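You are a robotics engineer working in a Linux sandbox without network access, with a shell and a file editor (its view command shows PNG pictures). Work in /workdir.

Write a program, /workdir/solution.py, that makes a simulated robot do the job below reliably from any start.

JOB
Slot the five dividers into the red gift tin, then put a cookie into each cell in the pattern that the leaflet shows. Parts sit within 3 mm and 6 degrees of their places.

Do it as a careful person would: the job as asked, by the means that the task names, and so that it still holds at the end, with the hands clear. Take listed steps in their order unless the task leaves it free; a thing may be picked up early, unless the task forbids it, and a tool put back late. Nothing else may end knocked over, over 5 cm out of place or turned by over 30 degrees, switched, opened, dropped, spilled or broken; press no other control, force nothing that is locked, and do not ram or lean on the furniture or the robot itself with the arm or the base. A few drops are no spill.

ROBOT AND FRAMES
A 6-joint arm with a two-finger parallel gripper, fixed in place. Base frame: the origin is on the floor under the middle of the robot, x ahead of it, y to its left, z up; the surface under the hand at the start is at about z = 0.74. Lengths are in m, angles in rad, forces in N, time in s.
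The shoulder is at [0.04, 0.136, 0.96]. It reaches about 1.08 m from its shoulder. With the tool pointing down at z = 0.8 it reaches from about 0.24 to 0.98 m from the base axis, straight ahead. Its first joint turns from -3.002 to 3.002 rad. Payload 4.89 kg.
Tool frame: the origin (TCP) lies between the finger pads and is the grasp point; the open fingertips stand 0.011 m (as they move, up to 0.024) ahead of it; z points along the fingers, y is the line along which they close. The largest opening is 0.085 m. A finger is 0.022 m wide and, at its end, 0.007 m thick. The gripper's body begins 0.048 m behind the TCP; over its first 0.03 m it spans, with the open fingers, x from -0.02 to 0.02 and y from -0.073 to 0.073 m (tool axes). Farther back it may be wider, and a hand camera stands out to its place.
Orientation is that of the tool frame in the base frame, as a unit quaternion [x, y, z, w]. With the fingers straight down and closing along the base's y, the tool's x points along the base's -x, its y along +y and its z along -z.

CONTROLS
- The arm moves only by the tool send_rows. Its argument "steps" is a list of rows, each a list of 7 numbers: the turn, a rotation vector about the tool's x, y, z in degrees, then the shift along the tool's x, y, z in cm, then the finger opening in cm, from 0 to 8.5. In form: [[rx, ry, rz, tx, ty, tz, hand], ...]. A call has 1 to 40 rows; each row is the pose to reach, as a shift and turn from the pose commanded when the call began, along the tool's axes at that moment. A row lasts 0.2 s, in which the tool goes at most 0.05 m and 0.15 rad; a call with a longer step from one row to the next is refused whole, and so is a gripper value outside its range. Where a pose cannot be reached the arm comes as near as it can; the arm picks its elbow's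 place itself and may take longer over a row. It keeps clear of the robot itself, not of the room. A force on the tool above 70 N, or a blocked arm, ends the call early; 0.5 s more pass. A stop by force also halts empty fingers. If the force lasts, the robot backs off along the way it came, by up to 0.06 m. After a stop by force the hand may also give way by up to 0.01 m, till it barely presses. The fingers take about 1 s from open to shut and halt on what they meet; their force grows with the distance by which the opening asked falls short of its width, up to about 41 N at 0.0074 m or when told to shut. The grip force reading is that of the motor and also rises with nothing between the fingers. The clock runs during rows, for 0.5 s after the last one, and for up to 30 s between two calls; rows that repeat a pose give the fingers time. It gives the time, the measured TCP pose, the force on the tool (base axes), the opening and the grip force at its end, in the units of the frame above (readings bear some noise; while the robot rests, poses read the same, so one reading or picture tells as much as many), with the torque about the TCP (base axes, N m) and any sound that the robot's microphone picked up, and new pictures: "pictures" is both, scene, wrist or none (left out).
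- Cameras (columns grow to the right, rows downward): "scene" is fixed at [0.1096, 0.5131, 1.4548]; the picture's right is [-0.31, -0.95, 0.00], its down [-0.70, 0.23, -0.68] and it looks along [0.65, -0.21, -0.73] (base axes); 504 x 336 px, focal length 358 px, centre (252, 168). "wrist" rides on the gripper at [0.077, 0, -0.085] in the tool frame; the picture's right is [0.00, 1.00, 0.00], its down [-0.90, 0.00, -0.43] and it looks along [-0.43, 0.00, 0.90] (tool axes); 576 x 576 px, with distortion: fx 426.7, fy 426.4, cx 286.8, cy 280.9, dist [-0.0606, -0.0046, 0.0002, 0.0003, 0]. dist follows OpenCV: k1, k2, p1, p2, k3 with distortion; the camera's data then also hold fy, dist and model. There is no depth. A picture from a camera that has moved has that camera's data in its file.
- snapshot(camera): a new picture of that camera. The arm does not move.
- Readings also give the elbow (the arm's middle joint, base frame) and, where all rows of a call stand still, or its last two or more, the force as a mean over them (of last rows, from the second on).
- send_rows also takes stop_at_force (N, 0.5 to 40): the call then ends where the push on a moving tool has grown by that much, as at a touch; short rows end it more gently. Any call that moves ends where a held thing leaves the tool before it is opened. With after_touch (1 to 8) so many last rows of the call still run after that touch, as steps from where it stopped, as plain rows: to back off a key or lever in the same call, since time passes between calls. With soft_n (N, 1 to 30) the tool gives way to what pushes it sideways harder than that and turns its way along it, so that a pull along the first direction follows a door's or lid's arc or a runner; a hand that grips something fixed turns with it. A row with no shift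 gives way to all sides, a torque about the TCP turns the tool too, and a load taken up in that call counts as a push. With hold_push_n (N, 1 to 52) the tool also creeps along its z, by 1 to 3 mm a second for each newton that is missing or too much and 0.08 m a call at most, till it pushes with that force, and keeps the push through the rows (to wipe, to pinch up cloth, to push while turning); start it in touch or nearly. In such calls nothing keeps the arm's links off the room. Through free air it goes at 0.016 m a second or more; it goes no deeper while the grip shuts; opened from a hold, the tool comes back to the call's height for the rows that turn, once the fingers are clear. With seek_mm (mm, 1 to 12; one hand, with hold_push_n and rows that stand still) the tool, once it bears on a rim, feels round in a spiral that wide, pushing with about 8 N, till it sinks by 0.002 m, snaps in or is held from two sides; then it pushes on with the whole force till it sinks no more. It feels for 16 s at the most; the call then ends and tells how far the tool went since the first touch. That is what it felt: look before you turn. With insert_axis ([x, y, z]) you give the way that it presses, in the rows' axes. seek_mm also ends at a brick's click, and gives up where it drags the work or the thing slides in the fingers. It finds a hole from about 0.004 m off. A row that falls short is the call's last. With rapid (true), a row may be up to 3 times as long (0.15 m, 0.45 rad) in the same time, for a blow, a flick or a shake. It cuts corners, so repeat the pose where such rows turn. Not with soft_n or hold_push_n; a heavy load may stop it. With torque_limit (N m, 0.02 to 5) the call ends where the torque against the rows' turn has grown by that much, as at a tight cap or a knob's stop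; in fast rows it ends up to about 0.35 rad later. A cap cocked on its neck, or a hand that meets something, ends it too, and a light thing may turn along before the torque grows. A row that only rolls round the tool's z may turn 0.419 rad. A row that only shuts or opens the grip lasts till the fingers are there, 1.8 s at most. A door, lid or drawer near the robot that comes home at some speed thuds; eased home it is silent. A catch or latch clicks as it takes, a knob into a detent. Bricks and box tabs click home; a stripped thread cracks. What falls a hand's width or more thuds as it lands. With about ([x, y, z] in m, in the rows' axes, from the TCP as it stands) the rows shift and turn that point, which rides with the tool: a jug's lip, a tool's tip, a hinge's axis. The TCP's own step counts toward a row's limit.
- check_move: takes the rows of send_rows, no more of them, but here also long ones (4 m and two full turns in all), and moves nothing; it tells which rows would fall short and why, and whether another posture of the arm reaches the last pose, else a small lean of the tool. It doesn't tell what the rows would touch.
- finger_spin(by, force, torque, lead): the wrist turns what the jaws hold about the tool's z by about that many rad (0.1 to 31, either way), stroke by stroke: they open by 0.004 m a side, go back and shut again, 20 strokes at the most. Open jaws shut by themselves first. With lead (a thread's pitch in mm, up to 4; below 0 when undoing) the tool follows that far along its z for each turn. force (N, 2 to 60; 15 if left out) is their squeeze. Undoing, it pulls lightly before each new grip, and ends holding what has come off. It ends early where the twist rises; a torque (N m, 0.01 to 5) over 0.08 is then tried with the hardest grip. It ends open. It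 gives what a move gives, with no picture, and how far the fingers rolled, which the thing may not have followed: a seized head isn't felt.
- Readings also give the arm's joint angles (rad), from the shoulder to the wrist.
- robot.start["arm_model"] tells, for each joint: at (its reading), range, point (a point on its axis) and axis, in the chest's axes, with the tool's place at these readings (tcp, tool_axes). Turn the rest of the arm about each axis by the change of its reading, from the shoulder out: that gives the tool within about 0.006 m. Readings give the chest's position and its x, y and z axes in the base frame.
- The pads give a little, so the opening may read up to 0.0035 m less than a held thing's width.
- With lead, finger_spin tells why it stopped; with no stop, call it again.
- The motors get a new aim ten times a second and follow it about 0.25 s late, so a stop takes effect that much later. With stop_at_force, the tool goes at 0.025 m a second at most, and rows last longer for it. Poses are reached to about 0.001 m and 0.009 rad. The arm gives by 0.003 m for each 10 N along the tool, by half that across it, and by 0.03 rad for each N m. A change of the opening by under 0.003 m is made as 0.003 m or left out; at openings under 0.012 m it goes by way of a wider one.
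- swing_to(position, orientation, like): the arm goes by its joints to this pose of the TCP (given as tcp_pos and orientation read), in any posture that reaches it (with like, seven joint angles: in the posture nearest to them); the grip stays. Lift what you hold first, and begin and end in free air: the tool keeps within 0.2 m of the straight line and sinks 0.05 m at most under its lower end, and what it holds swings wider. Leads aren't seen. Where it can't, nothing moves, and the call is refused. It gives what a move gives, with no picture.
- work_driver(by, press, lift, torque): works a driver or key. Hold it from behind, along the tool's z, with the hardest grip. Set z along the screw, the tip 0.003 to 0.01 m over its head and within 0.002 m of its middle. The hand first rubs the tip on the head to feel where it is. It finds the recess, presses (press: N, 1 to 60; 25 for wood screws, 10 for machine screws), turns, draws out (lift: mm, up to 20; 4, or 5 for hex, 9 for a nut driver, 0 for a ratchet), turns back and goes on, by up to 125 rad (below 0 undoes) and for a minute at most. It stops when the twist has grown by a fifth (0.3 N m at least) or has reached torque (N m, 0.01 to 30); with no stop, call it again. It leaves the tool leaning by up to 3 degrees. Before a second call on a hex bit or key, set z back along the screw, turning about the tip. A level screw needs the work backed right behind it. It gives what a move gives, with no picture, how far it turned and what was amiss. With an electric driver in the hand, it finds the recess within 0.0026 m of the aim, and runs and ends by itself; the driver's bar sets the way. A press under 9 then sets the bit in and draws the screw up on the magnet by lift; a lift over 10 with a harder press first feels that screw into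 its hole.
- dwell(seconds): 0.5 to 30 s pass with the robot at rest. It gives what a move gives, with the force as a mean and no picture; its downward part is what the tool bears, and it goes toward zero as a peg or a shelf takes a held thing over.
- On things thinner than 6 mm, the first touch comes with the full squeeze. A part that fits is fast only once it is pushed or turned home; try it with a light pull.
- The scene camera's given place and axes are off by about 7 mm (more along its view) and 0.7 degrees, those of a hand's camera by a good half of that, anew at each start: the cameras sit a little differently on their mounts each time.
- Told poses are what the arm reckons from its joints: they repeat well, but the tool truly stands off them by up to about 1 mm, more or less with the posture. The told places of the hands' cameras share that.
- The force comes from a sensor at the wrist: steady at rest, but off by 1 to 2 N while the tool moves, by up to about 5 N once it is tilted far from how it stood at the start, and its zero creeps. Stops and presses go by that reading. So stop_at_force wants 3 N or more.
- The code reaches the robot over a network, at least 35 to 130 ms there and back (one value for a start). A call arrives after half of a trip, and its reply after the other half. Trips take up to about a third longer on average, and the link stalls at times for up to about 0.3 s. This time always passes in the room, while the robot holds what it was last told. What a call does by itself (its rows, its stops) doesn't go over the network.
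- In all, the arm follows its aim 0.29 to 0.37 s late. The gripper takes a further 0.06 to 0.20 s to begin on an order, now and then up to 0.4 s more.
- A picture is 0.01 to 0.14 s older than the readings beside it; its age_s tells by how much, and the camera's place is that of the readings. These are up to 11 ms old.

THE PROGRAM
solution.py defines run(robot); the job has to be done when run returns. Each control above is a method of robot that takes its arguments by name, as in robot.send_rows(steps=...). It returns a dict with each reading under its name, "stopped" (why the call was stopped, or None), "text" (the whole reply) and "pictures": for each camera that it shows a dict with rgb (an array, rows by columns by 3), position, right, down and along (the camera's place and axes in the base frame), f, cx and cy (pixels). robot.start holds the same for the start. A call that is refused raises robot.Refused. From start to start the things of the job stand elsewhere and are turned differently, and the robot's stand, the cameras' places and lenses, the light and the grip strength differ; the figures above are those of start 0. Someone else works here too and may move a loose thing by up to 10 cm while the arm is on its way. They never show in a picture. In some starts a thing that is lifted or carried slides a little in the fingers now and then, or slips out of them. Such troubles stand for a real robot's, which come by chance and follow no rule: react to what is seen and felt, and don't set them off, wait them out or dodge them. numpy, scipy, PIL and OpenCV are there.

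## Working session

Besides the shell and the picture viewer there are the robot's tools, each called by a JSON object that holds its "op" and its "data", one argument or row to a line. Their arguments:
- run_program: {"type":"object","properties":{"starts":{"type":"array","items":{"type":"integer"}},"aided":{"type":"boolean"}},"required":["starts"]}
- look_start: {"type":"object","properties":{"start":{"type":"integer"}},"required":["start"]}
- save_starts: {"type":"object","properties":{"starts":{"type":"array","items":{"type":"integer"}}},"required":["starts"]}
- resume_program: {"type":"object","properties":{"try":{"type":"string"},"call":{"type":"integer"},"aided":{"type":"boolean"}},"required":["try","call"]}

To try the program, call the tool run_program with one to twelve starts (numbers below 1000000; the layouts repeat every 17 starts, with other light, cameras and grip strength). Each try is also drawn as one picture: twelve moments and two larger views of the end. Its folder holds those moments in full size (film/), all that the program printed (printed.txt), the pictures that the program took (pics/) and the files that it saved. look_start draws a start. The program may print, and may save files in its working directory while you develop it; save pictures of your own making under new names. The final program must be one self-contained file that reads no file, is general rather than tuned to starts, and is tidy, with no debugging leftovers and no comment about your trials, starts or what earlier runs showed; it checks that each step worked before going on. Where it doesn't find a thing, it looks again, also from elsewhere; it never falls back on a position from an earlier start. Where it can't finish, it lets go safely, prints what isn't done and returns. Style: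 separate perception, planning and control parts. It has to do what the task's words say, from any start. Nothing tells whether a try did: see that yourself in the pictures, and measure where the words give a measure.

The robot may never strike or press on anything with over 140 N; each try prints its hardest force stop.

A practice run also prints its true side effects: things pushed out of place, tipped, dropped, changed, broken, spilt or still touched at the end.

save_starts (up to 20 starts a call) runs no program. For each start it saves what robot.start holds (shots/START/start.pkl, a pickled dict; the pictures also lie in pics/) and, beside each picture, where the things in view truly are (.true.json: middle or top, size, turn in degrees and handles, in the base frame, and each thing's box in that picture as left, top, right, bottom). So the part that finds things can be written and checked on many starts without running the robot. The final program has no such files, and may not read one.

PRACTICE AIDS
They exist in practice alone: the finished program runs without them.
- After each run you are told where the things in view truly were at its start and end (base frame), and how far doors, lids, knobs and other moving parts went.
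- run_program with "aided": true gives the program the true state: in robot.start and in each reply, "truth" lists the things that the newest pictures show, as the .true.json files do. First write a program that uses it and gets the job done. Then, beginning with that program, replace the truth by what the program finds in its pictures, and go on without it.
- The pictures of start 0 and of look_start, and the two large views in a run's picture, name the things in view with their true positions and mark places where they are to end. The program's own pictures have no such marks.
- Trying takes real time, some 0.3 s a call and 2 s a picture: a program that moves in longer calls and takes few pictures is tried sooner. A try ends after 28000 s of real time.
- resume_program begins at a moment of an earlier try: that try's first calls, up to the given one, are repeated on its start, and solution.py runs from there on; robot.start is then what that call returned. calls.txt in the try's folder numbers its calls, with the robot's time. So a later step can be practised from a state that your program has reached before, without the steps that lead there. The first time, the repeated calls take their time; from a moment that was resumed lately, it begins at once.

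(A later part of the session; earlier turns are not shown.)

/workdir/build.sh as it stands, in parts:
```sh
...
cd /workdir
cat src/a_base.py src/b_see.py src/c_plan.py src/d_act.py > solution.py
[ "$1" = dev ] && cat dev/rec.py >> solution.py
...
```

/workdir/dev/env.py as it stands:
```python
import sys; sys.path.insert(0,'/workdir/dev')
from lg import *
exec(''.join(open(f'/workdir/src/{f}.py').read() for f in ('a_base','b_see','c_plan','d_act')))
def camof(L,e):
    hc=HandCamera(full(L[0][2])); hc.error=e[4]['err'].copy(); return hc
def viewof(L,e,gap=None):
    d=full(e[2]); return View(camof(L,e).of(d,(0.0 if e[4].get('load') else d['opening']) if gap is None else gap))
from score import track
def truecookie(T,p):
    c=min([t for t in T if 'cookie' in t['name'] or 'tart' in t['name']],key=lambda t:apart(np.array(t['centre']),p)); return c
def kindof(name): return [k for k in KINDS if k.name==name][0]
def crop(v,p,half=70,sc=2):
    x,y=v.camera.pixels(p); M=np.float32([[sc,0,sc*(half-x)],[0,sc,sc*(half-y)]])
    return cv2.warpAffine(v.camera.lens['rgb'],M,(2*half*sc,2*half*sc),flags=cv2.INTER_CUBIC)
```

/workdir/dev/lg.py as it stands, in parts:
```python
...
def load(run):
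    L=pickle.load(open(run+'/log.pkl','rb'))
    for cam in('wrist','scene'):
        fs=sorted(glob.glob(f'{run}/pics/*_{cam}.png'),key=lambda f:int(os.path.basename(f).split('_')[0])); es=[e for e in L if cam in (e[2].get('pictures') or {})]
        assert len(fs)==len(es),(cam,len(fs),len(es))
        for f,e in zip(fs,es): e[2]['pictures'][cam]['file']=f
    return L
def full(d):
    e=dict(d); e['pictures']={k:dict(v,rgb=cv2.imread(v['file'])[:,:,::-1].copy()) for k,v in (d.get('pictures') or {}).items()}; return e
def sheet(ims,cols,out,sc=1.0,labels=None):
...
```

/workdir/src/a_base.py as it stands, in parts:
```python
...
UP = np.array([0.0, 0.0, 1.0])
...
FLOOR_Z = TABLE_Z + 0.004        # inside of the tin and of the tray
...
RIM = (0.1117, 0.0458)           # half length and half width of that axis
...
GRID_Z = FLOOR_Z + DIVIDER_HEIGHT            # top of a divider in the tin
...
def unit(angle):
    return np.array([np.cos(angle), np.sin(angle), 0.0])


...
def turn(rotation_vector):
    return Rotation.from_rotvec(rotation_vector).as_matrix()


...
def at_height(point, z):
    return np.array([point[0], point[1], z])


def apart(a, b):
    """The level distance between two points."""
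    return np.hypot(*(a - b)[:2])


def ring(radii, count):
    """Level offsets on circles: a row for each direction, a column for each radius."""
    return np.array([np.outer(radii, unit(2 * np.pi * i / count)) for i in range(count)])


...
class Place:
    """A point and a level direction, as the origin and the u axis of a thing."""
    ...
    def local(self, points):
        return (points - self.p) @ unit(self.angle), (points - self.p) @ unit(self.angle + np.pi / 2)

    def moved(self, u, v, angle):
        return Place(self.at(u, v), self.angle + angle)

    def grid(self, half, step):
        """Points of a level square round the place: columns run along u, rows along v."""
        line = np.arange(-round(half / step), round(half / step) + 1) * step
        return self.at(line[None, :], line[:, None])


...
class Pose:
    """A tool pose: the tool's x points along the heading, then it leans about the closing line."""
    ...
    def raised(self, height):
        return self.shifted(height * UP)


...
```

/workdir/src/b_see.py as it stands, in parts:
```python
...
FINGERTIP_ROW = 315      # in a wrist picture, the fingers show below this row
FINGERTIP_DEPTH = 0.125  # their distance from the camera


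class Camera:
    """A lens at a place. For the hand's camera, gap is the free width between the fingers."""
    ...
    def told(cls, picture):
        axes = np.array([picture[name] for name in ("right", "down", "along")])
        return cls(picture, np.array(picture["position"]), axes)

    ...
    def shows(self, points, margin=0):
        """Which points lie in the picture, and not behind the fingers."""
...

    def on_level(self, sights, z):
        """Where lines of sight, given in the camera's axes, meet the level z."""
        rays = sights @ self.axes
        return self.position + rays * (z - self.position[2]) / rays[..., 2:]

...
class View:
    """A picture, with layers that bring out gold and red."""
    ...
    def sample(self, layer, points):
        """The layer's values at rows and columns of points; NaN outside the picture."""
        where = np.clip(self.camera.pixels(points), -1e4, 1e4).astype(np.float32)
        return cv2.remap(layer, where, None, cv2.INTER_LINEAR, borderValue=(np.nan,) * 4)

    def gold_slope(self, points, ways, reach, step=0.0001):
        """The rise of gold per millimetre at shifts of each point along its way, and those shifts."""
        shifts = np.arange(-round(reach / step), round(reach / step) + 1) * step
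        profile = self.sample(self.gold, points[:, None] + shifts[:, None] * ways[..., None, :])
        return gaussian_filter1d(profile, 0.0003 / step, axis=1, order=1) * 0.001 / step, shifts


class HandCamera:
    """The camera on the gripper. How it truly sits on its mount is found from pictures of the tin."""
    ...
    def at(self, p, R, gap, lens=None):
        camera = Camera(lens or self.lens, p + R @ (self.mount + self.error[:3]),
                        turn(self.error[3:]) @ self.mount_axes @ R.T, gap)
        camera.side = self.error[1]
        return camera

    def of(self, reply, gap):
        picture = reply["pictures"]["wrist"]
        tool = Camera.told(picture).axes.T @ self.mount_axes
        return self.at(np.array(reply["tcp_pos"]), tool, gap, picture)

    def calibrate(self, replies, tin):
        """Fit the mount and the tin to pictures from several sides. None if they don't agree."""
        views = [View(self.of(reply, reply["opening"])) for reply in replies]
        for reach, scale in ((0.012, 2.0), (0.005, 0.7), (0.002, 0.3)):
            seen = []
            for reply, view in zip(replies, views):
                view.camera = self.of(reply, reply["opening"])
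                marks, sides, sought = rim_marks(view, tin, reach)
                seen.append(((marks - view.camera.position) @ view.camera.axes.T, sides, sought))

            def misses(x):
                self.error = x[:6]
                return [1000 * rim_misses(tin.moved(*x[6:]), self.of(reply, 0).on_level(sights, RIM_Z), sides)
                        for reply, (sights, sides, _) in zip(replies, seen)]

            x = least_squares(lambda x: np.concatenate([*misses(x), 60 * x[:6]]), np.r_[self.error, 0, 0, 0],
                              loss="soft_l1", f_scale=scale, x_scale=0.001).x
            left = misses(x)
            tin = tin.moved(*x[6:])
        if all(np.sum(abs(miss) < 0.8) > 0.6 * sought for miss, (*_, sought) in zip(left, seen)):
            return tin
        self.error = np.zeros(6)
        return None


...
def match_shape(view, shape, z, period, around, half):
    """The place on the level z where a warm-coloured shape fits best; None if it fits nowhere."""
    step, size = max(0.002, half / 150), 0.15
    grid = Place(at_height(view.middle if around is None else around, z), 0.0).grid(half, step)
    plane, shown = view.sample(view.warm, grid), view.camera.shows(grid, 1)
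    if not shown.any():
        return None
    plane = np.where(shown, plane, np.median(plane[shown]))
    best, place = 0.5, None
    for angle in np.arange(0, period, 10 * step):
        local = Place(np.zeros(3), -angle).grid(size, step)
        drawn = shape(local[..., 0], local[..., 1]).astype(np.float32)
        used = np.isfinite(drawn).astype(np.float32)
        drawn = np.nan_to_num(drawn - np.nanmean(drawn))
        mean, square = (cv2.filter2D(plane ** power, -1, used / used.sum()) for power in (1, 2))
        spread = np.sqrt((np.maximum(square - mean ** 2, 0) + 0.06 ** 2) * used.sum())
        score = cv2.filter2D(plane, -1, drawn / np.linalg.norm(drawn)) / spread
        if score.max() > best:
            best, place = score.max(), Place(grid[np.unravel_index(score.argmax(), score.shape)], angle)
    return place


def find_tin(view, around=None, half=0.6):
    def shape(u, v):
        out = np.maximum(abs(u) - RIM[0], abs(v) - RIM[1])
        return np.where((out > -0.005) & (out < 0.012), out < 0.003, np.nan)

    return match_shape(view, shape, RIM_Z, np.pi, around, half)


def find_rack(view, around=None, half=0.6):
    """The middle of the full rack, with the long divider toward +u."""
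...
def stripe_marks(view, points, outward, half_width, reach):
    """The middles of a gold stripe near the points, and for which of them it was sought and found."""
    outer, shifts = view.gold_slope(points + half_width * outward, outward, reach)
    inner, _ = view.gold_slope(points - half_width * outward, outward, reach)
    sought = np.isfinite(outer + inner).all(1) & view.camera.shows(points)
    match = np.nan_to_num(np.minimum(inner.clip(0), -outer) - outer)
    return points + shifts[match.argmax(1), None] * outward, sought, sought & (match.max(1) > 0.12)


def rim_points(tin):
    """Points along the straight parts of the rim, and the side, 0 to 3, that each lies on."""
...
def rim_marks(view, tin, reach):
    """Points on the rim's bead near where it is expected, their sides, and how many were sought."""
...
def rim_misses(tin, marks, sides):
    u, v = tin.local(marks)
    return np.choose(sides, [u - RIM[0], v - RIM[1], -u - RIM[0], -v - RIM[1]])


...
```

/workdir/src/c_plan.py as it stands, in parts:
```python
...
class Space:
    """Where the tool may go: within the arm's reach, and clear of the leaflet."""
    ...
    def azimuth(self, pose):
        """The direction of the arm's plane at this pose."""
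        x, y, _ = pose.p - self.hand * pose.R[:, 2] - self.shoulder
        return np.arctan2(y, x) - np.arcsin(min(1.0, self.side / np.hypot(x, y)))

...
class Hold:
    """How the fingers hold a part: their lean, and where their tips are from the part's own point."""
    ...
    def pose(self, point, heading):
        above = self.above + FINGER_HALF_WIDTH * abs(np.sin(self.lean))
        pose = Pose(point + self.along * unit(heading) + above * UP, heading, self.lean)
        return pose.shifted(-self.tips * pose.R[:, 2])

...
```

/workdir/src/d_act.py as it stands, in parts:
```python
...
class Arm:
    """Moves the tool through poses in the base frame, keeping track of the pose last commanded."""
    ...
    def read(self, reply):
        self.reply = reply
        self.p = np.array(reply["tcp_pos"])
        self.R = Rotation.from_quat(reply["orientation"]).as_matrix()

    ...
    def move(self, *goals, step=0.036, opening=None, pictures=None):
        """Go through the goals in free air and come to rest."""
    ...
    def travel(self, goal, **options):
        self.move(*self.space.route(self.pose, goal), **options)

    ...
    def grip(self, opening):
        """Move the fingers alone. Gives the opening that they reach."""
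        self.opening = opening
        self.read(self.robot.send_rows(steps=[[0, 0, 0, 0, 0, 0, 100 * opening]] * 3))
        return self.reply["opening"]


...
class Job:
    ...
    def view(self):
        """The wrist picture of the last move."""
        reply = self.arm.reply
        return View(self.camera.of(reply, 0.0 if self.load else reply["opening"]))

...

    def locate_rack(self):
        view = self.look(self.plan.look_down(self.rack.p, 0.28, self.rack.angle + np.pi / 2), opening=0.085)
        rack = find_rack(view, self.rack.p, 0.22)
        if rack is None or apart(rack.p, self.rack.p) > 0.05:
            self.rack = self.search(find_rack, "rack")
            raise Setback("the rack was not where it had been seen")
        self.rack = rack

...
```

View /workdir/v/a.png

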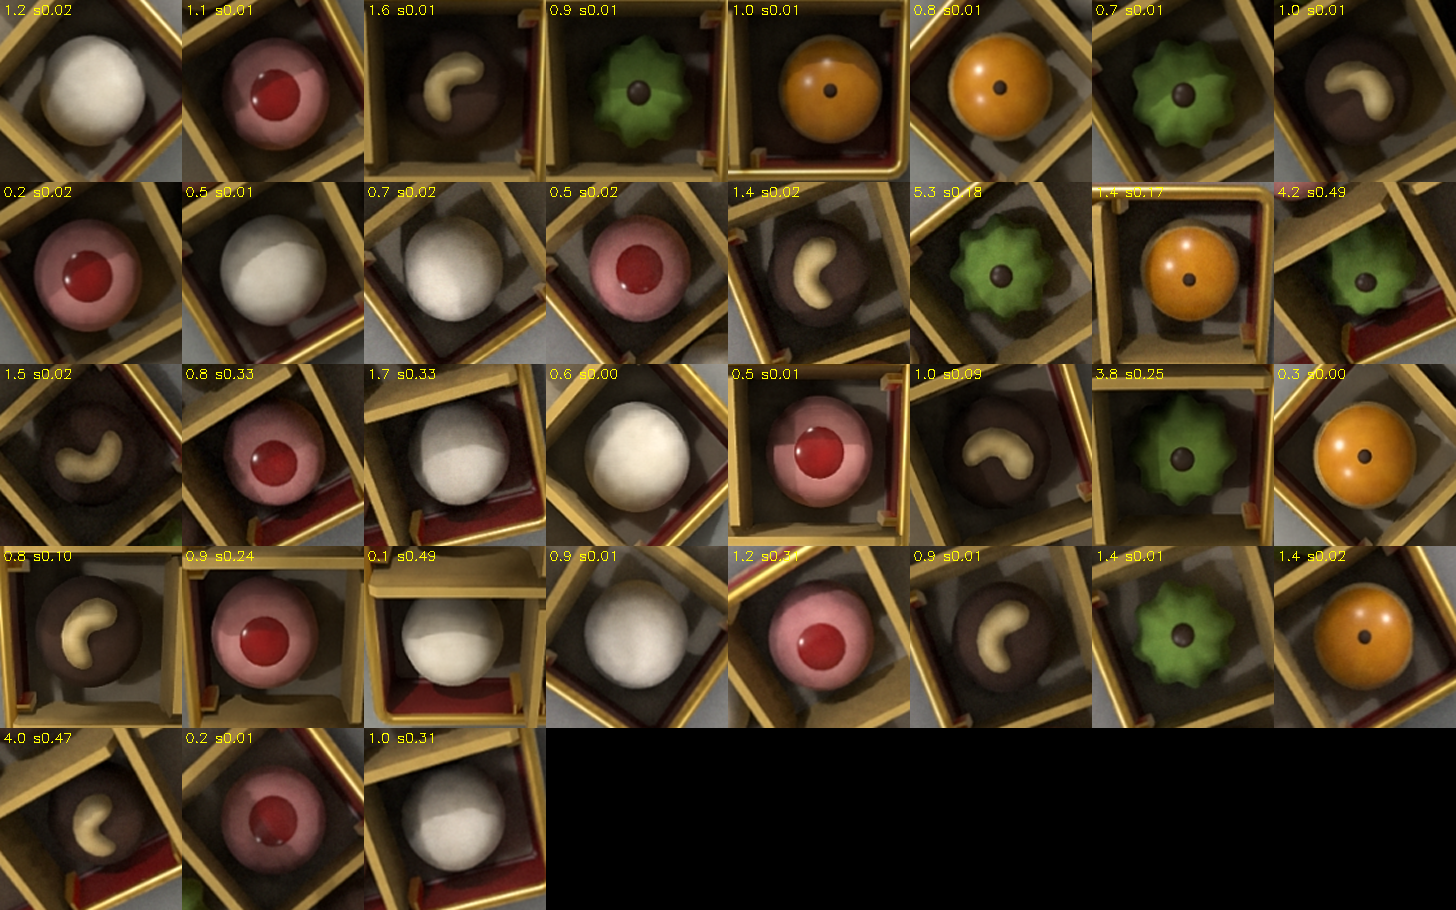

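```bash
cd /workdir && python3 - <<'E'
exec(open('/workdir/dev/env.py').read())
L=load('runs/020_start8')
es=[e for e in L if e[3]=='calibrate/travel/move' and e[2].get('pictures')]
ims=[full(e[2])['pictures']['wrist']['rgb'] for e in es]; lab=[str(np.round(e[2]['tcp_pos'],3)) for e in es]
for e in L:
    if e[0]=='snapshot' and 'calibrate' in e[3]:
        t=find_tin(View(Camera.told(full(e[2])['pictures']['scene']))); print(t and (t.p,t.angle))
L=load('runs/020_start2')
for i,e in enumerate(L[:-1]):
    if e[3]=='fill/feel' and not L[i+1][3].startswith('fill/take'):
        print(i,e[2]['stopped'],e[2]['wrist_force'],e[2]['tcp_pos'],e[4]['goal'],L[i-1][2]['wrist_force']); ims.append(full(e[2])['pictures']['wrist']['rgb']); lab.append('met')
        print([ (t['name'],t['centre']) for t in e[2]['truth'] if 'snow' in t['name']])
sheet(ims,5,'v/a.png',0.5,lab)
E
```

```text
(array([0.8616, 0.4166, 0.7625]), np.float64(2.36))
(array([0.2416, 0.5166, 0.7625]), np.float64(2.36))
(array([0.8616, 0.4166, 0.7625]), np.float64(2.36))
72 stopped in row 5: the force on the tool changed by as much as was asked; the commanded pose now lies on the row's line, as far along as the tool got [-1.2, -0.2, 1.7] [0.5873, 0.4933, 0.7857] (array([0.5868, 0.4931, 0.769 ]), np.float64(4.4505895925855405), np.float64(0.0)) [-0.9, 0.0, 0.4]
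[('snow cookie', [0.548, 0.541, 0.754]), ('snow cookie', [0.558, 0.5, 0.754])]
```

View /workdir/v/a.png

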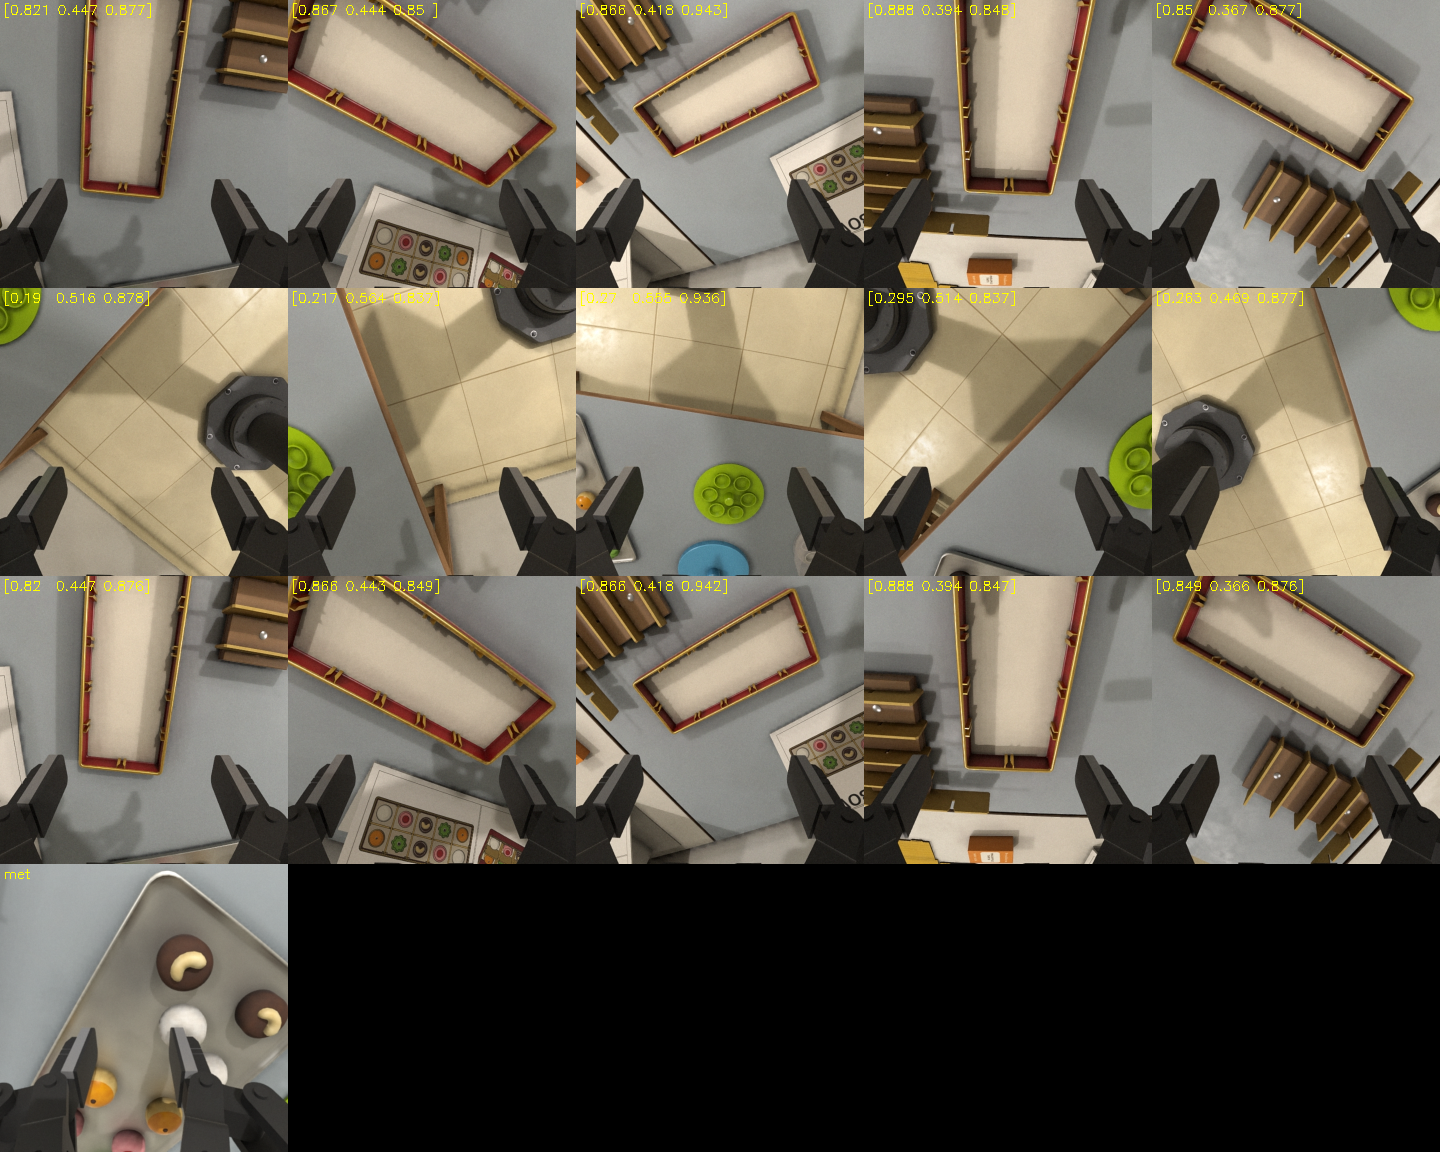

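```bash
cd /workdir && python3 - <<'E'
exec(open('/workdir/dev/env.py').read())
src=open('src/b_see.py').read().replace("        if all(np.sum(abs(miss)","        print([(int(np.sum(abs(miss) < 0.8)),len(miss),int(sought)) for miss, (*_, sought) in zip(left, seen)],x[:6])\n        if all(np.sum(abs(miss)").replace("    return place\n","    print('score %.2f'%best,end=' ')\n    return place\n")
exec(src)
for run in ('019_start0','020_start2','020_start8','020_start11','020_start16'):
  L=load('runs/'+run)
  es=[e for e in L if e[3]=='calibrate/travel/move' and e[2].get('pictures')]
  for k in range(0,len(es),10):
    rs=[full(e[2]) for e in es[k:k+5]]; hc=HandCamera(full(L[0][2]))
    tin=find_tin(View(hc.of(rs[2],0.085)),np.array(L[0][2]['truth'][0]['centre']),0.25)
    t=hc.calibrate(rs,tin)
  for e in L:
    if e[0]=='snapshot' and 'calibrate' in e[3]:
        t=find_tin(View(Camera.told(full(e[2])['pictures']['scene']))); print(t and (t.p,t.angle))
import pickle
for s in range(17):
    d=pickle.load(open(f'shots/{s}/start.pkl','rb')); v=View(Camera.told(d['pictures']['scene'])); find_tin(v); find_rack(v); print('|',end='')
E
```

```text
score 0.79 [(275, 276, 276), (179, 179, 179), (168, 227, 227), (207, 219, 219), (220, 232, 232)] [-0.0004  0.0023  0.0027 -0.0061  0.0021 -0.0032]
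score 0.76 (array([0.6716, 0.4181, 0.7625]), np.float64(0.88))
score 0.80 [(274, 280, 280), (192, 192, 192), (238, 241, 241), (236, 239, 239), (209, 211, 211)] [-0.0051  0.0052  0.0023 -0.0058 -0.008   0.0011]
score 0.80 (array([0.7406, 0.4079, 0.7625]), np.float64(0.88))
score 0.83 [(153, 224, 224), (203, 203, 203), (214, 280, 280), (179, 202, 202), (133, 242, 242)] [ 0.0021  0.0027 -0.0042 -0.0021 -0.0022  0.0048]
score 0.83 [(142, 223, 223), (198, 202, 202), (212, 280, 280), (174, 201, 201), (150, 242, 242)] [ 0.0022  0.0034 -0.0042 -0.0023  0.0012  0.0015]
score 0.79 (array([0.8616, 0.4166, 0.7625]), np.float64(2.36))
score 0.56 (array([0.2416, 0.5166, 0.7625]), np.float64(2.36))
score 0.77 (array([0.8616, 0.4166, 0.7625]), np.float64(2.36))
score 0.79 [(248, 256, 256), (189, 193, 193), (154, 235, 235), (164, 178, 178), (194, 225, 225)] [ 0.0008  0.001   0.0031  0.0022  0.0063 -0.0068]
score 0.83 (array([0.6899, 0.5722, 0.7625]), np.float64(0.64))
score 0.88 [(156, 215, 215), (196, 197, 197), (229, 280, 280), (184, 199, 199), (163, 239, 239)] [-0.0021  0.0004 -0.0014 -0.0027  0.0047 -0.004 ]
score 0.78 (array([0.8707, 0.424 , 0.7625]), np.float64(2.4))
score 0.76 score 0.67 |score 0.79 score 0.78 |score 0.80 score 0.85 |score 0.79 score 0.88 |score 0.84 score 0.81 |score 0.79 score 0.86 |score 0.73 score 0.83 |score 0.76 score 0.81 |score 0.79 score 0.87 |score 0.84 score 0.78 |score 0.80 score 0.88 |score 0.83 score 0.88 |score 0.79 score 0.83 |score 0.82 score 0.83 |score 0.78 score 0.88 |score 0.79 score 0.88 |score 0.78 score 0.83 |
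```

```bash
cd /workdir && python3 - <<'E'
exec(open('/workdir/dev/env.py').read())
import matplotlib; matplotlib.use('Agg'); import matplotlib.pyplot as plt
L=load('runs/020_start8')
es=[e for e in L if e[3]=='calibrate/travel/move' and e[2].get('pictures')][10:15]
fin=[e for e in L if 'locate_rack' in e[3]][0][4]; tin=Place(*fin['tin']); print(fin['err'],tin.p)
fig,ax=plt.subplots(5,5,figsize=(16,11))
for r,e in enumerate(es):
    e[4]['err']=fin['err']; v=viewof(L,e); m,s,n=rim_marks(v,tin,0.002)
    ax[r,0].scatter(range(len(s)),1000*rim_misses(tin,m,s),c=s,s=6,vmin=0,vmax=3); ax[r,0].set_ylim(-2.2,2.2); ax[r,0].grid()
    for side in range(4):
        P=tin.moved(0,0,side*np.pi/2); al=np.linspace(-RIM[1-side%2],RIM[1-side%2],200); sh=np.linspace(-.008,.008,80)
        pts=P.at(RIM[side%2]+sh[:,None],al[None,:]); ax[r,side+1].imshow(np.nan_to_num(v.sample(v.rgb,pts)).astype(np.uint8),extent=(0,1,8,-8),aspect='auto'); ax[r,side+1].axhline(0,c='c',lw=.5)
plt.tight_layout(); plt.savefig('v/a.png',dpi=85)
E
```

```text
Traceback (most recent call last):
  File "<stdin>", line 2, in <module>
ModuleNotFoundError: No module named 'matplotlib'
```

View /workdir/v/a.png

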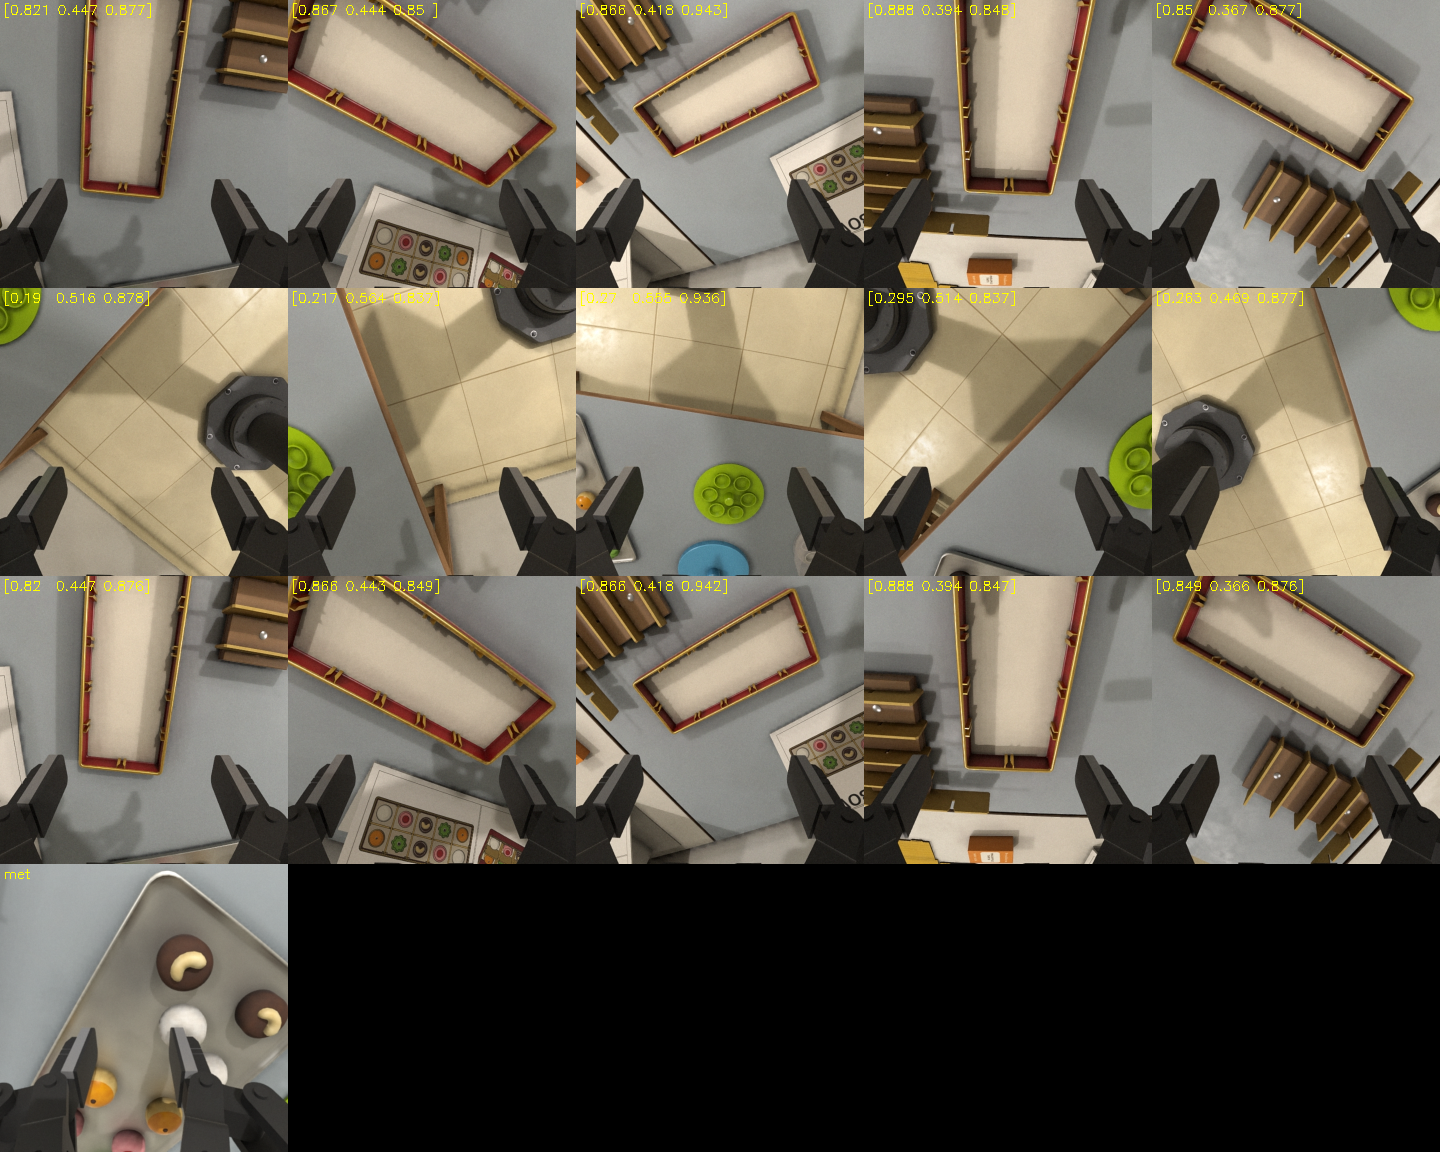

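```bash
cd /workdir && rm v/a.png; python3 - <<'E'
exec(open('/workdir/dev/env.py').read())
L=load('runs/020_start8')
es=[e for e in L if e[3]=='calibrate/travel/move' and e[2].get('pictures')][10:15]
fin=[e for e in L if 'locate_rack' in e[3]][0][4]; tin=Place(*fin['tin']); print(fin['err'],tin.p)
ims=[];lab=[]
for r,e in enumerate(es):
    e[4]['err']=fin['err']; v=viewof(L,e); m,s,n=rim_marks(v,tin,0.002); ms=1000*rim_misses(tin,m,s)
    for side in range(4):
        P=tin.moved(0,0,side*np.pi/2); H=RIM[1-side%2]; al=np.linspace(-H,H,300); sh=np.linspace(-.008,.008,128)
        pts=P.at(RIM[side%2]+sh[:,None],al[None,:]); im=np.ascontiguousarray(np.nan_to_num(v.sample(v.rgb,pts)).astype(np.uint8))
        im[64,::4]=(0,255,255)
        for q in m[s==side]:
            u,w=P.local(q); cv2.circle(im,(int((w+H)/2/H*300),int(64+(u-RIM[side%2])*8000)),1,(0,0,255),-1)
        ims.append(im); lab.append('%.2f sd %.2f'%(np.median(ms[s==side]),ms[s==side].std()) if (s==side).any() else '')
sheet(ims,4,'v/a.png',1,lab)
E
```

```text
[ 0.0023  0.0033 -0.0042 -0.0021  0.0009  0.0019] [0.8665 0.4252 0.7625]
```

View /workdir/v/a.png

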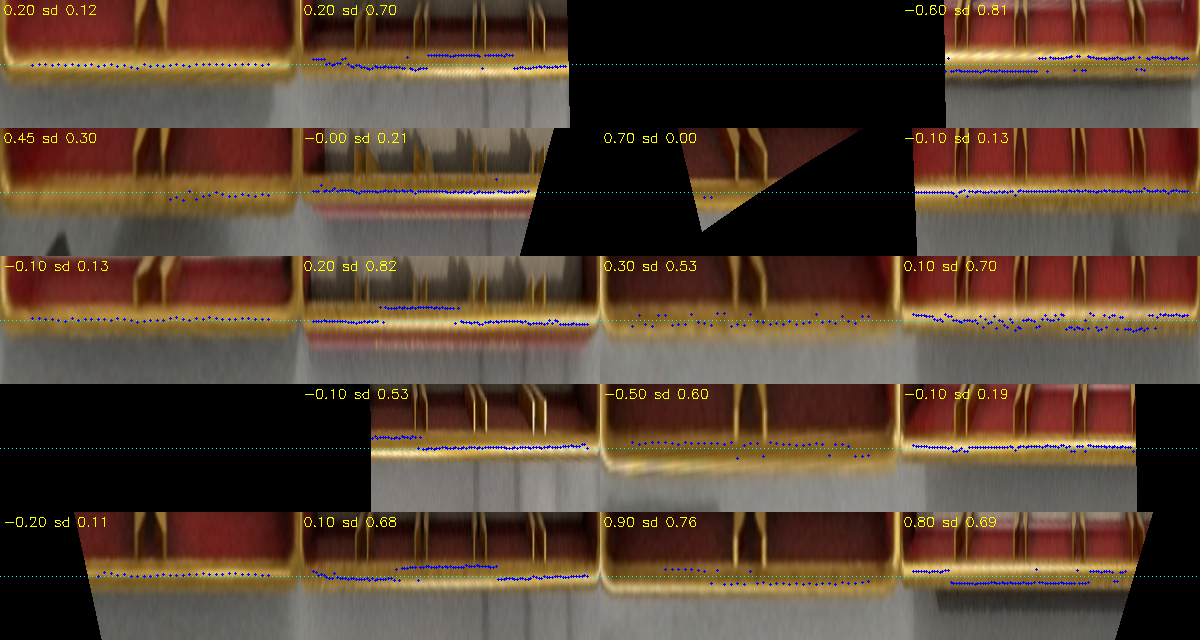

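```bash
cd /workdir && cat > /tmp/w.py <<'E'
exec(open('/workdir/dev/env.py').read())
D=[]
for run in ('019_start0','020_start2','020_start8','020_start11','020_start16'):
    L=load('runs/'+run)
    es=[e for e in L if e[3]=='calibrate/travel/move' and e[2].get('pictures')][-5:]
    fin=[e for e in L if 'locate_rack' in e[3]][0][4]; tin=Place(*fin['tin'])
    for e in es:
        e[4]['err']=fin['err']; v=viewof(L,e)
        pts,sides=rim_points(tin); out=ring([1.0],4)[sides,0]@turn(-tin.angle*UP)
        sl,sh=v.gold_slope(pts,out,0.005); ok=np.isfinite(sl).all(1)&v.camera.shows(pts)
        sight=pts-v.camera.position; s=-(sight*out).sum(1)/sight[:,2]; dist=np.linalg.norm(sight,axis=1)
        sl=np.nan_to_num(sl); a=sh[(sl*(sh<0)).argmax(1)]; b=sh[(-sl*(sh>0)).argmax(1)]
        D+=list(np.c_[s,a*1000,b*1000,(sl*(sh<0)).max(1),(-sl*(sh>0)).max(1),dist,sides%2][ok])
D=np.array(D)
for par in (0,1):
  for lo in np.arange(-1.2,1.4,0.1):
    m=(D[:,0]>=lo)&(D[:,0]<lo+.1)&(D[:,6]==par)
    if m.sum()>15: print(par,'%.2f n%d inner %.2f outer %.2f width %.2f mid %.2f  str %.2f %.2f d %.2f'%(lo+.05,m.sum(),*np.median(D[m,1:3],0),np.median(D[m,2]-D[m,1]),np.median(D[m,2]+D[m,1])/2,*np.median(D[m,3:6],0)))
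E
python3 /tmp/w.py
```

```text
0 0.25 n74 inner -2.50 outer 1.65 width 4.10 mid -0.40  str 0.21 0.26 d 0.28
0 0.35 n55 inner -3.20 outer 2.00 width 5.10 mid -0.55  str 0.16 0.18 d 0.29
0 0.45 n104 inner -2.40 outer 1.80 width 4.50 mid -0.20  str 0.24 0.24 d 0.23
0 0.55 n472 inner -2.35 outer 2.20 width 4.60 mid -0.05  str 0.21 0.24 d 0.24
0 0.65 n221 inner -2.40 outer 2.30 width 4.70 mid -0.05  str 0.19 0.22 d 0.25
0 0.85 n21 inner -2.60 outer 3.00 width 5.40 mid 0.30  str 0.20 0.22 d 0.22
0 0.95 n53 inner -2.80 outer 2.50 width 5.20 mid -0.10  str 0.19 0.19 d 0.23
0 1.15 n37 inner -3.40 outer 2.60 width 6.00 mid -0.40  str 0.15 0.15 d 0.24
1 -0.15 n286 inner -2.70 outer 1.90 width 4.60 mid -0.35  str 0.17 0.24 d 0.26
1 -0.05 n74 inner -1.90 outer 1.40 width 3.40 mid -0.27  str 0.21 0.32 d 0.17
1 0.05 n78 inner -2.10 outer 1.70 width 3.70 mid -0.20  str 0.26 0.37 d 0.17
1 0.15 n1243 inner -2.60 outer 1.70 width 4.20 mid -0.40  str 0.20 0.25 d 0.23
1 0.25 n2041 inner -2.40 outer 1.80 width 4.10 mid -0.30  str 0.22 0.27 d 0.22
1 0.35 n356 inner -2.20 outer 2.10 width 4.30 mid -0.05  str 0.25 0.28 d 0.20
1 0.45 n202 inner -2.50 outer 1.90 width 4.70 mid -0.20  str 0.18 0.22 d 0.29
1 0.55 n103 inner -3.20 outer 2.10 width 5.30 mid -0.55  str 0.15 0.17 d 0.29
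1 0.65 n202 inner -2.40 outer 2.20 width 4.60 mid -0.15  str 0.23 0.24 d 0.20
```

```bash
cd /workdir && python3 - <<'E'
s=open('src/b_see.py').read()
s=s.replace('''    outer, shifts = view.gold_slope(points + half_width * outward, outward, reach)
''','''    half_width = half_width + BLUR * view.camera.pixel_size(points)[:, None]
    outer, shifts = view.gold_slope(points + half_width * outward, outward, reach)
''')
s=s.replace('''    def on_level(self, sights, z):''','''    def pixel_size(self, points):
        return np.linalg.norm(points - self.position, axis=-1) / self.lens["f"]

    def on_level(self, sights, z):''')
s=s.replace('''FINGERTIP_DEPTH = 0.125  # their distance from the camera
''','''FINGERTIP_DEPTH = 0.125  # their distance from the camera
BLUR = 0.9               # pixels by which gold bleeds into what lies beside it
''')
s=s.replace("gaussian_filter1d(profile, 0.0003 / step, axis=1, order=1)","gaussian_filter1d(profile, SM / step, axis=1, order=1)")
open('/tmp/b_see.py','w').write(s)
E
cat > /tmp/c.py <<'E'
exec(open('/workdir/dev/env.py').read())
src=open('/tmp/b_see.py').read().replace("        if all(np.sum(abs(miss)","        print(['%.2f'%(np.sum(abs(miss) < 0.8)/sought) for miss, (*_, sought) in zip(left, seen)],'rms %.2f'%np.concatenate(left).std(),1000*x[:6],1000*tin.p[:2])\n        if all(np.sum(abs(miss)")
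exec(src)
data=[]
for run in ('019_start0','020_start2','020_start8','020_start11','020_start16'):
  L=load('runs/'+run)
  es=[e for e in L if e[3]=='calibrate/travel/move' and e[2].get('pictures')]
  for k in range(0,len(es),10):
    rs=[full(e[2]) for e in es[k:k+5]]; hc=HandCamera(full(L[0][2]))
    data.append((L,rs,find_tin(View(hc.of(rs[2],0.085)),np.array(L[0][2]['truth'][0]['centre']),0.25)))
np.set_printoptions(precision=1)
for BLUR,SM in ((0.6,0.0005),(0.9,0.0005),(0.9,0.0008),(1.1,0.0005)):
  print(BLUR,SM)
  for L,rs,tin in data: HandCamera(full(L[0][2])).calibrate(rs,tin)
E
python3 /tmp/c.py
```

```text
0.6 0.0005
['1.00', '1.00', '1.00', '0.99', '1.00'] rms 0.26 [ 0.5  2.2  2.6 -1.6 -0.1  1.9] [660.6 398.5]
['0.97', '0.99', '1.00', '1.00', '1.00'] rms 0.23 [ -4.4   5.    2.   -2.6 -11.6   9.6] [734.2 407.5]
['0.95', '0.98', '0.99', '0.98', '0.88'] rms 0.32 [ 3.2  2.2 -4.6  1.3 -4.7  7.4] [866.2 425.2]
['0.93', '0.98', '1.00', '0.97', '0.90'] rms 0.32 [ 3.6  2.8 -4.6  2.2 -1.1  1.9] [866.3 425.2]
['1.00', '1.00', '1.00', '1.00', '0.98'] rms 0.24 [ 0.9  1.3  2.8  2.   5.9 -2.6] [682.5 581. ]
['0.98', '1.00', '1.00', '1.00', '0.95'] rms 0.25 [-1.2 -0.2 -1.8  0.2  0.9 -0.5] [877.8 431.4]
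0.9 0.0005
['0.99', '1.00', '1.00', '0.99', '0.98'] rms 0.28 [ 0.7  2.4  2.5 -1.1  0.4  2.8] [660.6 398.5]
['0.95', '0.99', '0.99', '1.00', '1.00'] rms 0.25 [ -4.2   5.    1.9  -2.  -12.   11.1] [734.2 407.5]
['0.99', '0.97', '0.99', '0.99', '0.93'] rms 0.27 [ 3.3  2.3 -4.7  1.6 -4.2  6.8] [866.3 425.2]
['0.97', '0.97', '1.00', '0.99', '0.97'] rms 0.28 [ 3.7  2.9 -4.6  2.7 -0.8  1.6] [866.4 425.2]
['1.00', '1.00', '0.99', '1.00', '0.99'] rms 0.24 [  0.8   1.4   2.7   1.5   8.7 -11.7] [682.5 581.1]
['1.00', '1.00', '1.00', '1.00', '1.00'] rms 0.22 [-1.1 -0.2 -1.8  0.5  0.8 -0.4] [877.8 431.4]
0.9 0.0008
['1.00', '1.00', '1.00', '1.00', '1.00'] rms 0.24 [ 0.6  2.6  2.5 -1.5  0.7  4.9] [660.6 398.5]
['1.00', '0.99', '1.00', '1.00', '1.00'] rms 0.23 [ -4.3   5.1   2.   -2.3 -11.6  10. ] [734.2 407.5]
['1.00', '0.99', '0.99', '1.00', '1.00'] rms 0.22 [ 3.1  2.2 -4.7  0.9 -4.4  6.3] [866.3 425.3]
['0.99', '1.00', '0.99', '0.99', '1.00'] rms 0.23 [ 3.5  2.8 -4.6  1.9 -1.   1.3] [866.4 425.2]
['1.00', '1.00', '1.00', '1.00', '1.00'] rms 0.21 [ 0.8  1.2  2.6  1.4  6.7 -6.3] [682.5 581.1]
['1.00', '1.00', '0.99', '1.00', '1.00'] rms 0.19 [-1.3 -0.2 -1.8 -0.2  1.  -2. ] [877.8 431.5]
1.1 0.0005
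['0.96', '1.00', '1.00', '0.98', '0.94'] rms 0.29 [ 0.8  2.5  2.4 -0.9  0.7  3.3] [660.6 398.5]
['0.94', '1.00', '0.98', '1.00', '0.99'] rms 0.29 [ -4.2   5.    1.9  -1.6 -11.3   8. ] [734.2 407.5]
['1.00', '0.97', '1.00', '0.98', '0.98'] rms 0.26 [ 3.3  2.3 -4.7  1.6 -4.2  7.2] [866.3 425.2]
['0.99', '0.97', '0.99', '0.99', '0.99'] rms 0.26 [ 3.7  2.9 -4.6  2.7 -0.6  1.3] [866.4 425.2]
['1.00', '1.00', '0.99', '1.00', '0.99'] rms 0.25 [  0.8   1.5   2.6   1.4   9.6 -14.6] [682.5 581.2]
['1.00', '1.00', '0.99', '1.00', '1.00'] rms 0.23 [-1.1 -0.2 -1.9  0.6  1.2 -1.6] [877.8 431.4]
```

```bash
cd /workdir && sed 's/SM \/ step/0.0008 \/ step/; s/best, place = 0.5, None/best, place = 0.63, None/' /tmp/b_see.py > src/b_see.py; python3 - <<'E'
exec(open('/workdir/dev/env.py').read())
L=load('runs/020_start2')
for i in range(73,86):
    e=L[i]; print(i,e[3],e[2]['time_s'],bool(e[2].get('pictures')),e[2]['tcp_pos'],e[2]['opening'],e[2]['finger_force'],[(t['centre'],t['tilt']) for t in e[2]['truth'] if 'snow' in t['name']])
E
```

```text
73 let_go/move 173.6 False [0.5871, 0.4932, 0.8398] 0.0424 0.0 [([0.548, 0.541, 0.754], 0), ([0.558, 0.5, 0.754], 0)]
74 fill/sight_cookie/look/travel/move 177.2 True [0.6556, 0.4931, 0.8325] 0.0424 0.1 [([0.548, 0.541, 0.754], 0), ([0.558, 0.5, 0.754], 0)]
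75 fill/sight_cookie/look/travel/move 180.8 True [0.5665, 0.6075, 0.8335] 0.0424 0.0 [([0.548, 0.541, 0.754], 0), ([0.558, 0.5, 0.754], 0)]
76 fill/travel/move 183.1 False [0.5483, 0.541, 0.7975] 0.0424 0.1 [([0.548, 0.541, 0.754], 0), ([0.558, 0.5, 0.754], 0)]
77 fill/feel 185.0 True [0.5485, 0.5412, 0.769] 0.0424 0.1 [([0.548, 0.541, 0.754], 0), ([0.558, 0.5, 0.754], 0)]
78 fill/take/grip 187.0 False [0.5485, 0.5412, 0.7691] 0.0288 5.1 [([0.549, 0.541, 0.754], 1), ([0.558, 0.5, 0.754], 0)]
79 fill/move 188.5 False [0.5483, 0.5409, 0.7892] 0.0288 5.4 [([0.549, 0.541, 0.774], 1), ([0.558, 0.5, 0.754], 0)]
80 fill/approach_tin/sight_tin/look/travel/move 191.4 True [0.6623, 0.3542, 0.8572] 0.0288 4.7 [([0.662, 0.354, 0.842], 0), ([0.558, 0.5, 0.754], 0)]
81 fill/approach_tin/travel/move 193.0 False [0.6601, 0.3545, 0.8097] 0.0288 5.4 [([0.66, 0.355, 0.795], 0), ([0.558, 0.5, 0.754], 0)]
82 fill/approach_tin/move 194.3 True [0.6601, 0.3543, 0.7983] 0.0288 4.6 [([0.66, 0.355, 0.783], 0), ([0.558, 0.5, 0.754], 0)]
83 fill/release/grip 195.9 False [0.66, 0.3543, 0.7983] 0.0364 0.0 [([0.659, 0.354, 0.754], 0), ([0.558, 0.5, 0.754], 0)]
84 fill/look/travel/move 198.1 True [0.6534, 0.4233, 0.8332] 0.0364 0.0 [([0.659, 0.354, 0.754], 0), ([0.558, 0.5, 0.754], 0)]
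85 fill/sight_cookie/look/travel/move 200.8 True [0.6716, 0.6495, 0.8387] 0.0424 0.0 [([0.659, 0.354, 0.754], 0), ([0.558, 0.5, 0.754], 0)]
```

```bash
cd /workdir && cat > dev/exp_drop.py <<'E'

def run(robot):
    import pickle
    sp=Space(robot.start); arm=Arm(robot,sp); T0=robot.start['truth']; out=[]
    homes=[(t['name'],np.array(t['centre'])) for t in T0 if 'pine' in t['name'] or 'snow' in t['name']]
    def true(name,p):
        return min([t for t in arm.reply['truth'] if t['name']==name],key=lambda t:apart(np.array(t['centre']),p))
    rng=np.random.default_rng(int(1e6*robot.start['tcp_pos'][0]))
    arm.opening=0.042
    try:
      for name,home in homes:
        for var in VARS:
            lean,above,free,mode=var
            c=at_height(true(name,home)['centre'],FLOOR_Z); hold=Hold(np.radians(lean),0,above/1000,0.022)
            h=sp.azimuth(Pose(c,0))+np.pi+rng.uniform(-.4,.4)
            take=hold.pose(c,h)
            if apart(arm.p,c)>0.03: arm.travel(take.raised(0.03),opening=0.042)
            else: arm.move(take.raised(0.03),opening=0.042)
            arm.move(take,step=0.008); w=arm.grip(0.027); f=arm.reply['finger_force']
            put=hold.pose(at_height(home,GRID_Z+0.002-above/1000),h)
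            arm.move(put,step=0.01); a=true(name,home)
            if mode=='plain': arm.grip(free/1000)
            elif mode=='two': arm.grip(0.0305); arm.grip(free/1000)
            elif mode=='ramp':
                arm.opening=free/1000; arm.read(robot.send_rows(steps=[[0,0,0,0,0,0,o] for o in np.linspace(2.8,free/10,8)]))
            elif mode=='down':
                arm.opening=free/1000; arm.move(put.raised(0.006),step=0.002)
            b=true(name,home); d=(np.array(b['centre'])-a['centre'])*1000
            out.append((name,var,w,f,d@unit(h),d@unit(h+np.pi/2),a['tilt'],b['tilt'],b['centre'][2]))
    finally: pickle.dump(out,open('drop.pkl','wb'))
E
cat > dev/mkexp.sh <<'E'
cd /workdir; cat src/a_base.py src/b_see.py src/c_plan.py src/d_act.py > solution.py; echo "$2" >> solution.py; cat dev/$1 >> solution.py; python3 -m py_compile solution.py
E
sh dev/mkexp.sh exp_drop.py "VARS=[(0,3,36,'plain'),(-14,3,36,'plain'),(0,7,36,'plain'),(-14,6,36,'plain'),(-14,3,31,'plain'),(-14,3,48,'plain'),(-14,3,36,'ramp'),(0,3,48,'plain'),(0,3,31,'plain'),(-20,1,36,'plain')]"
cat > dev/dropstat.py <<'E'
import sys,glob,pickle,collections,numpy as np
D=collections.defaultdict(list)
for p in sys.argv[1:]:
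    for f in sorted(glob.glob(f'runs/{p}*/drop.pkl')):
        for r in pickle.load(open(f,'rb')): D[(r[0][:4],)+r[1]].append(r[2:])
for k in sorted(D):
    a=np.array(D[k]); print(k,'w %.1f f %.0f |'%(1000*a[:,0].mean(),a[:,1].mean()),' '.join('%.0f,%.0f%s'%(x[2],x[3],'t%d/%d'%(x[4],x[5]) if max(x[4],x[5])>2 else '') for x in a),'| rms %.1f'%np.sqrt((a[:,2:4]**2).sum(1).mean()))
E
```

```text
(no output)
```

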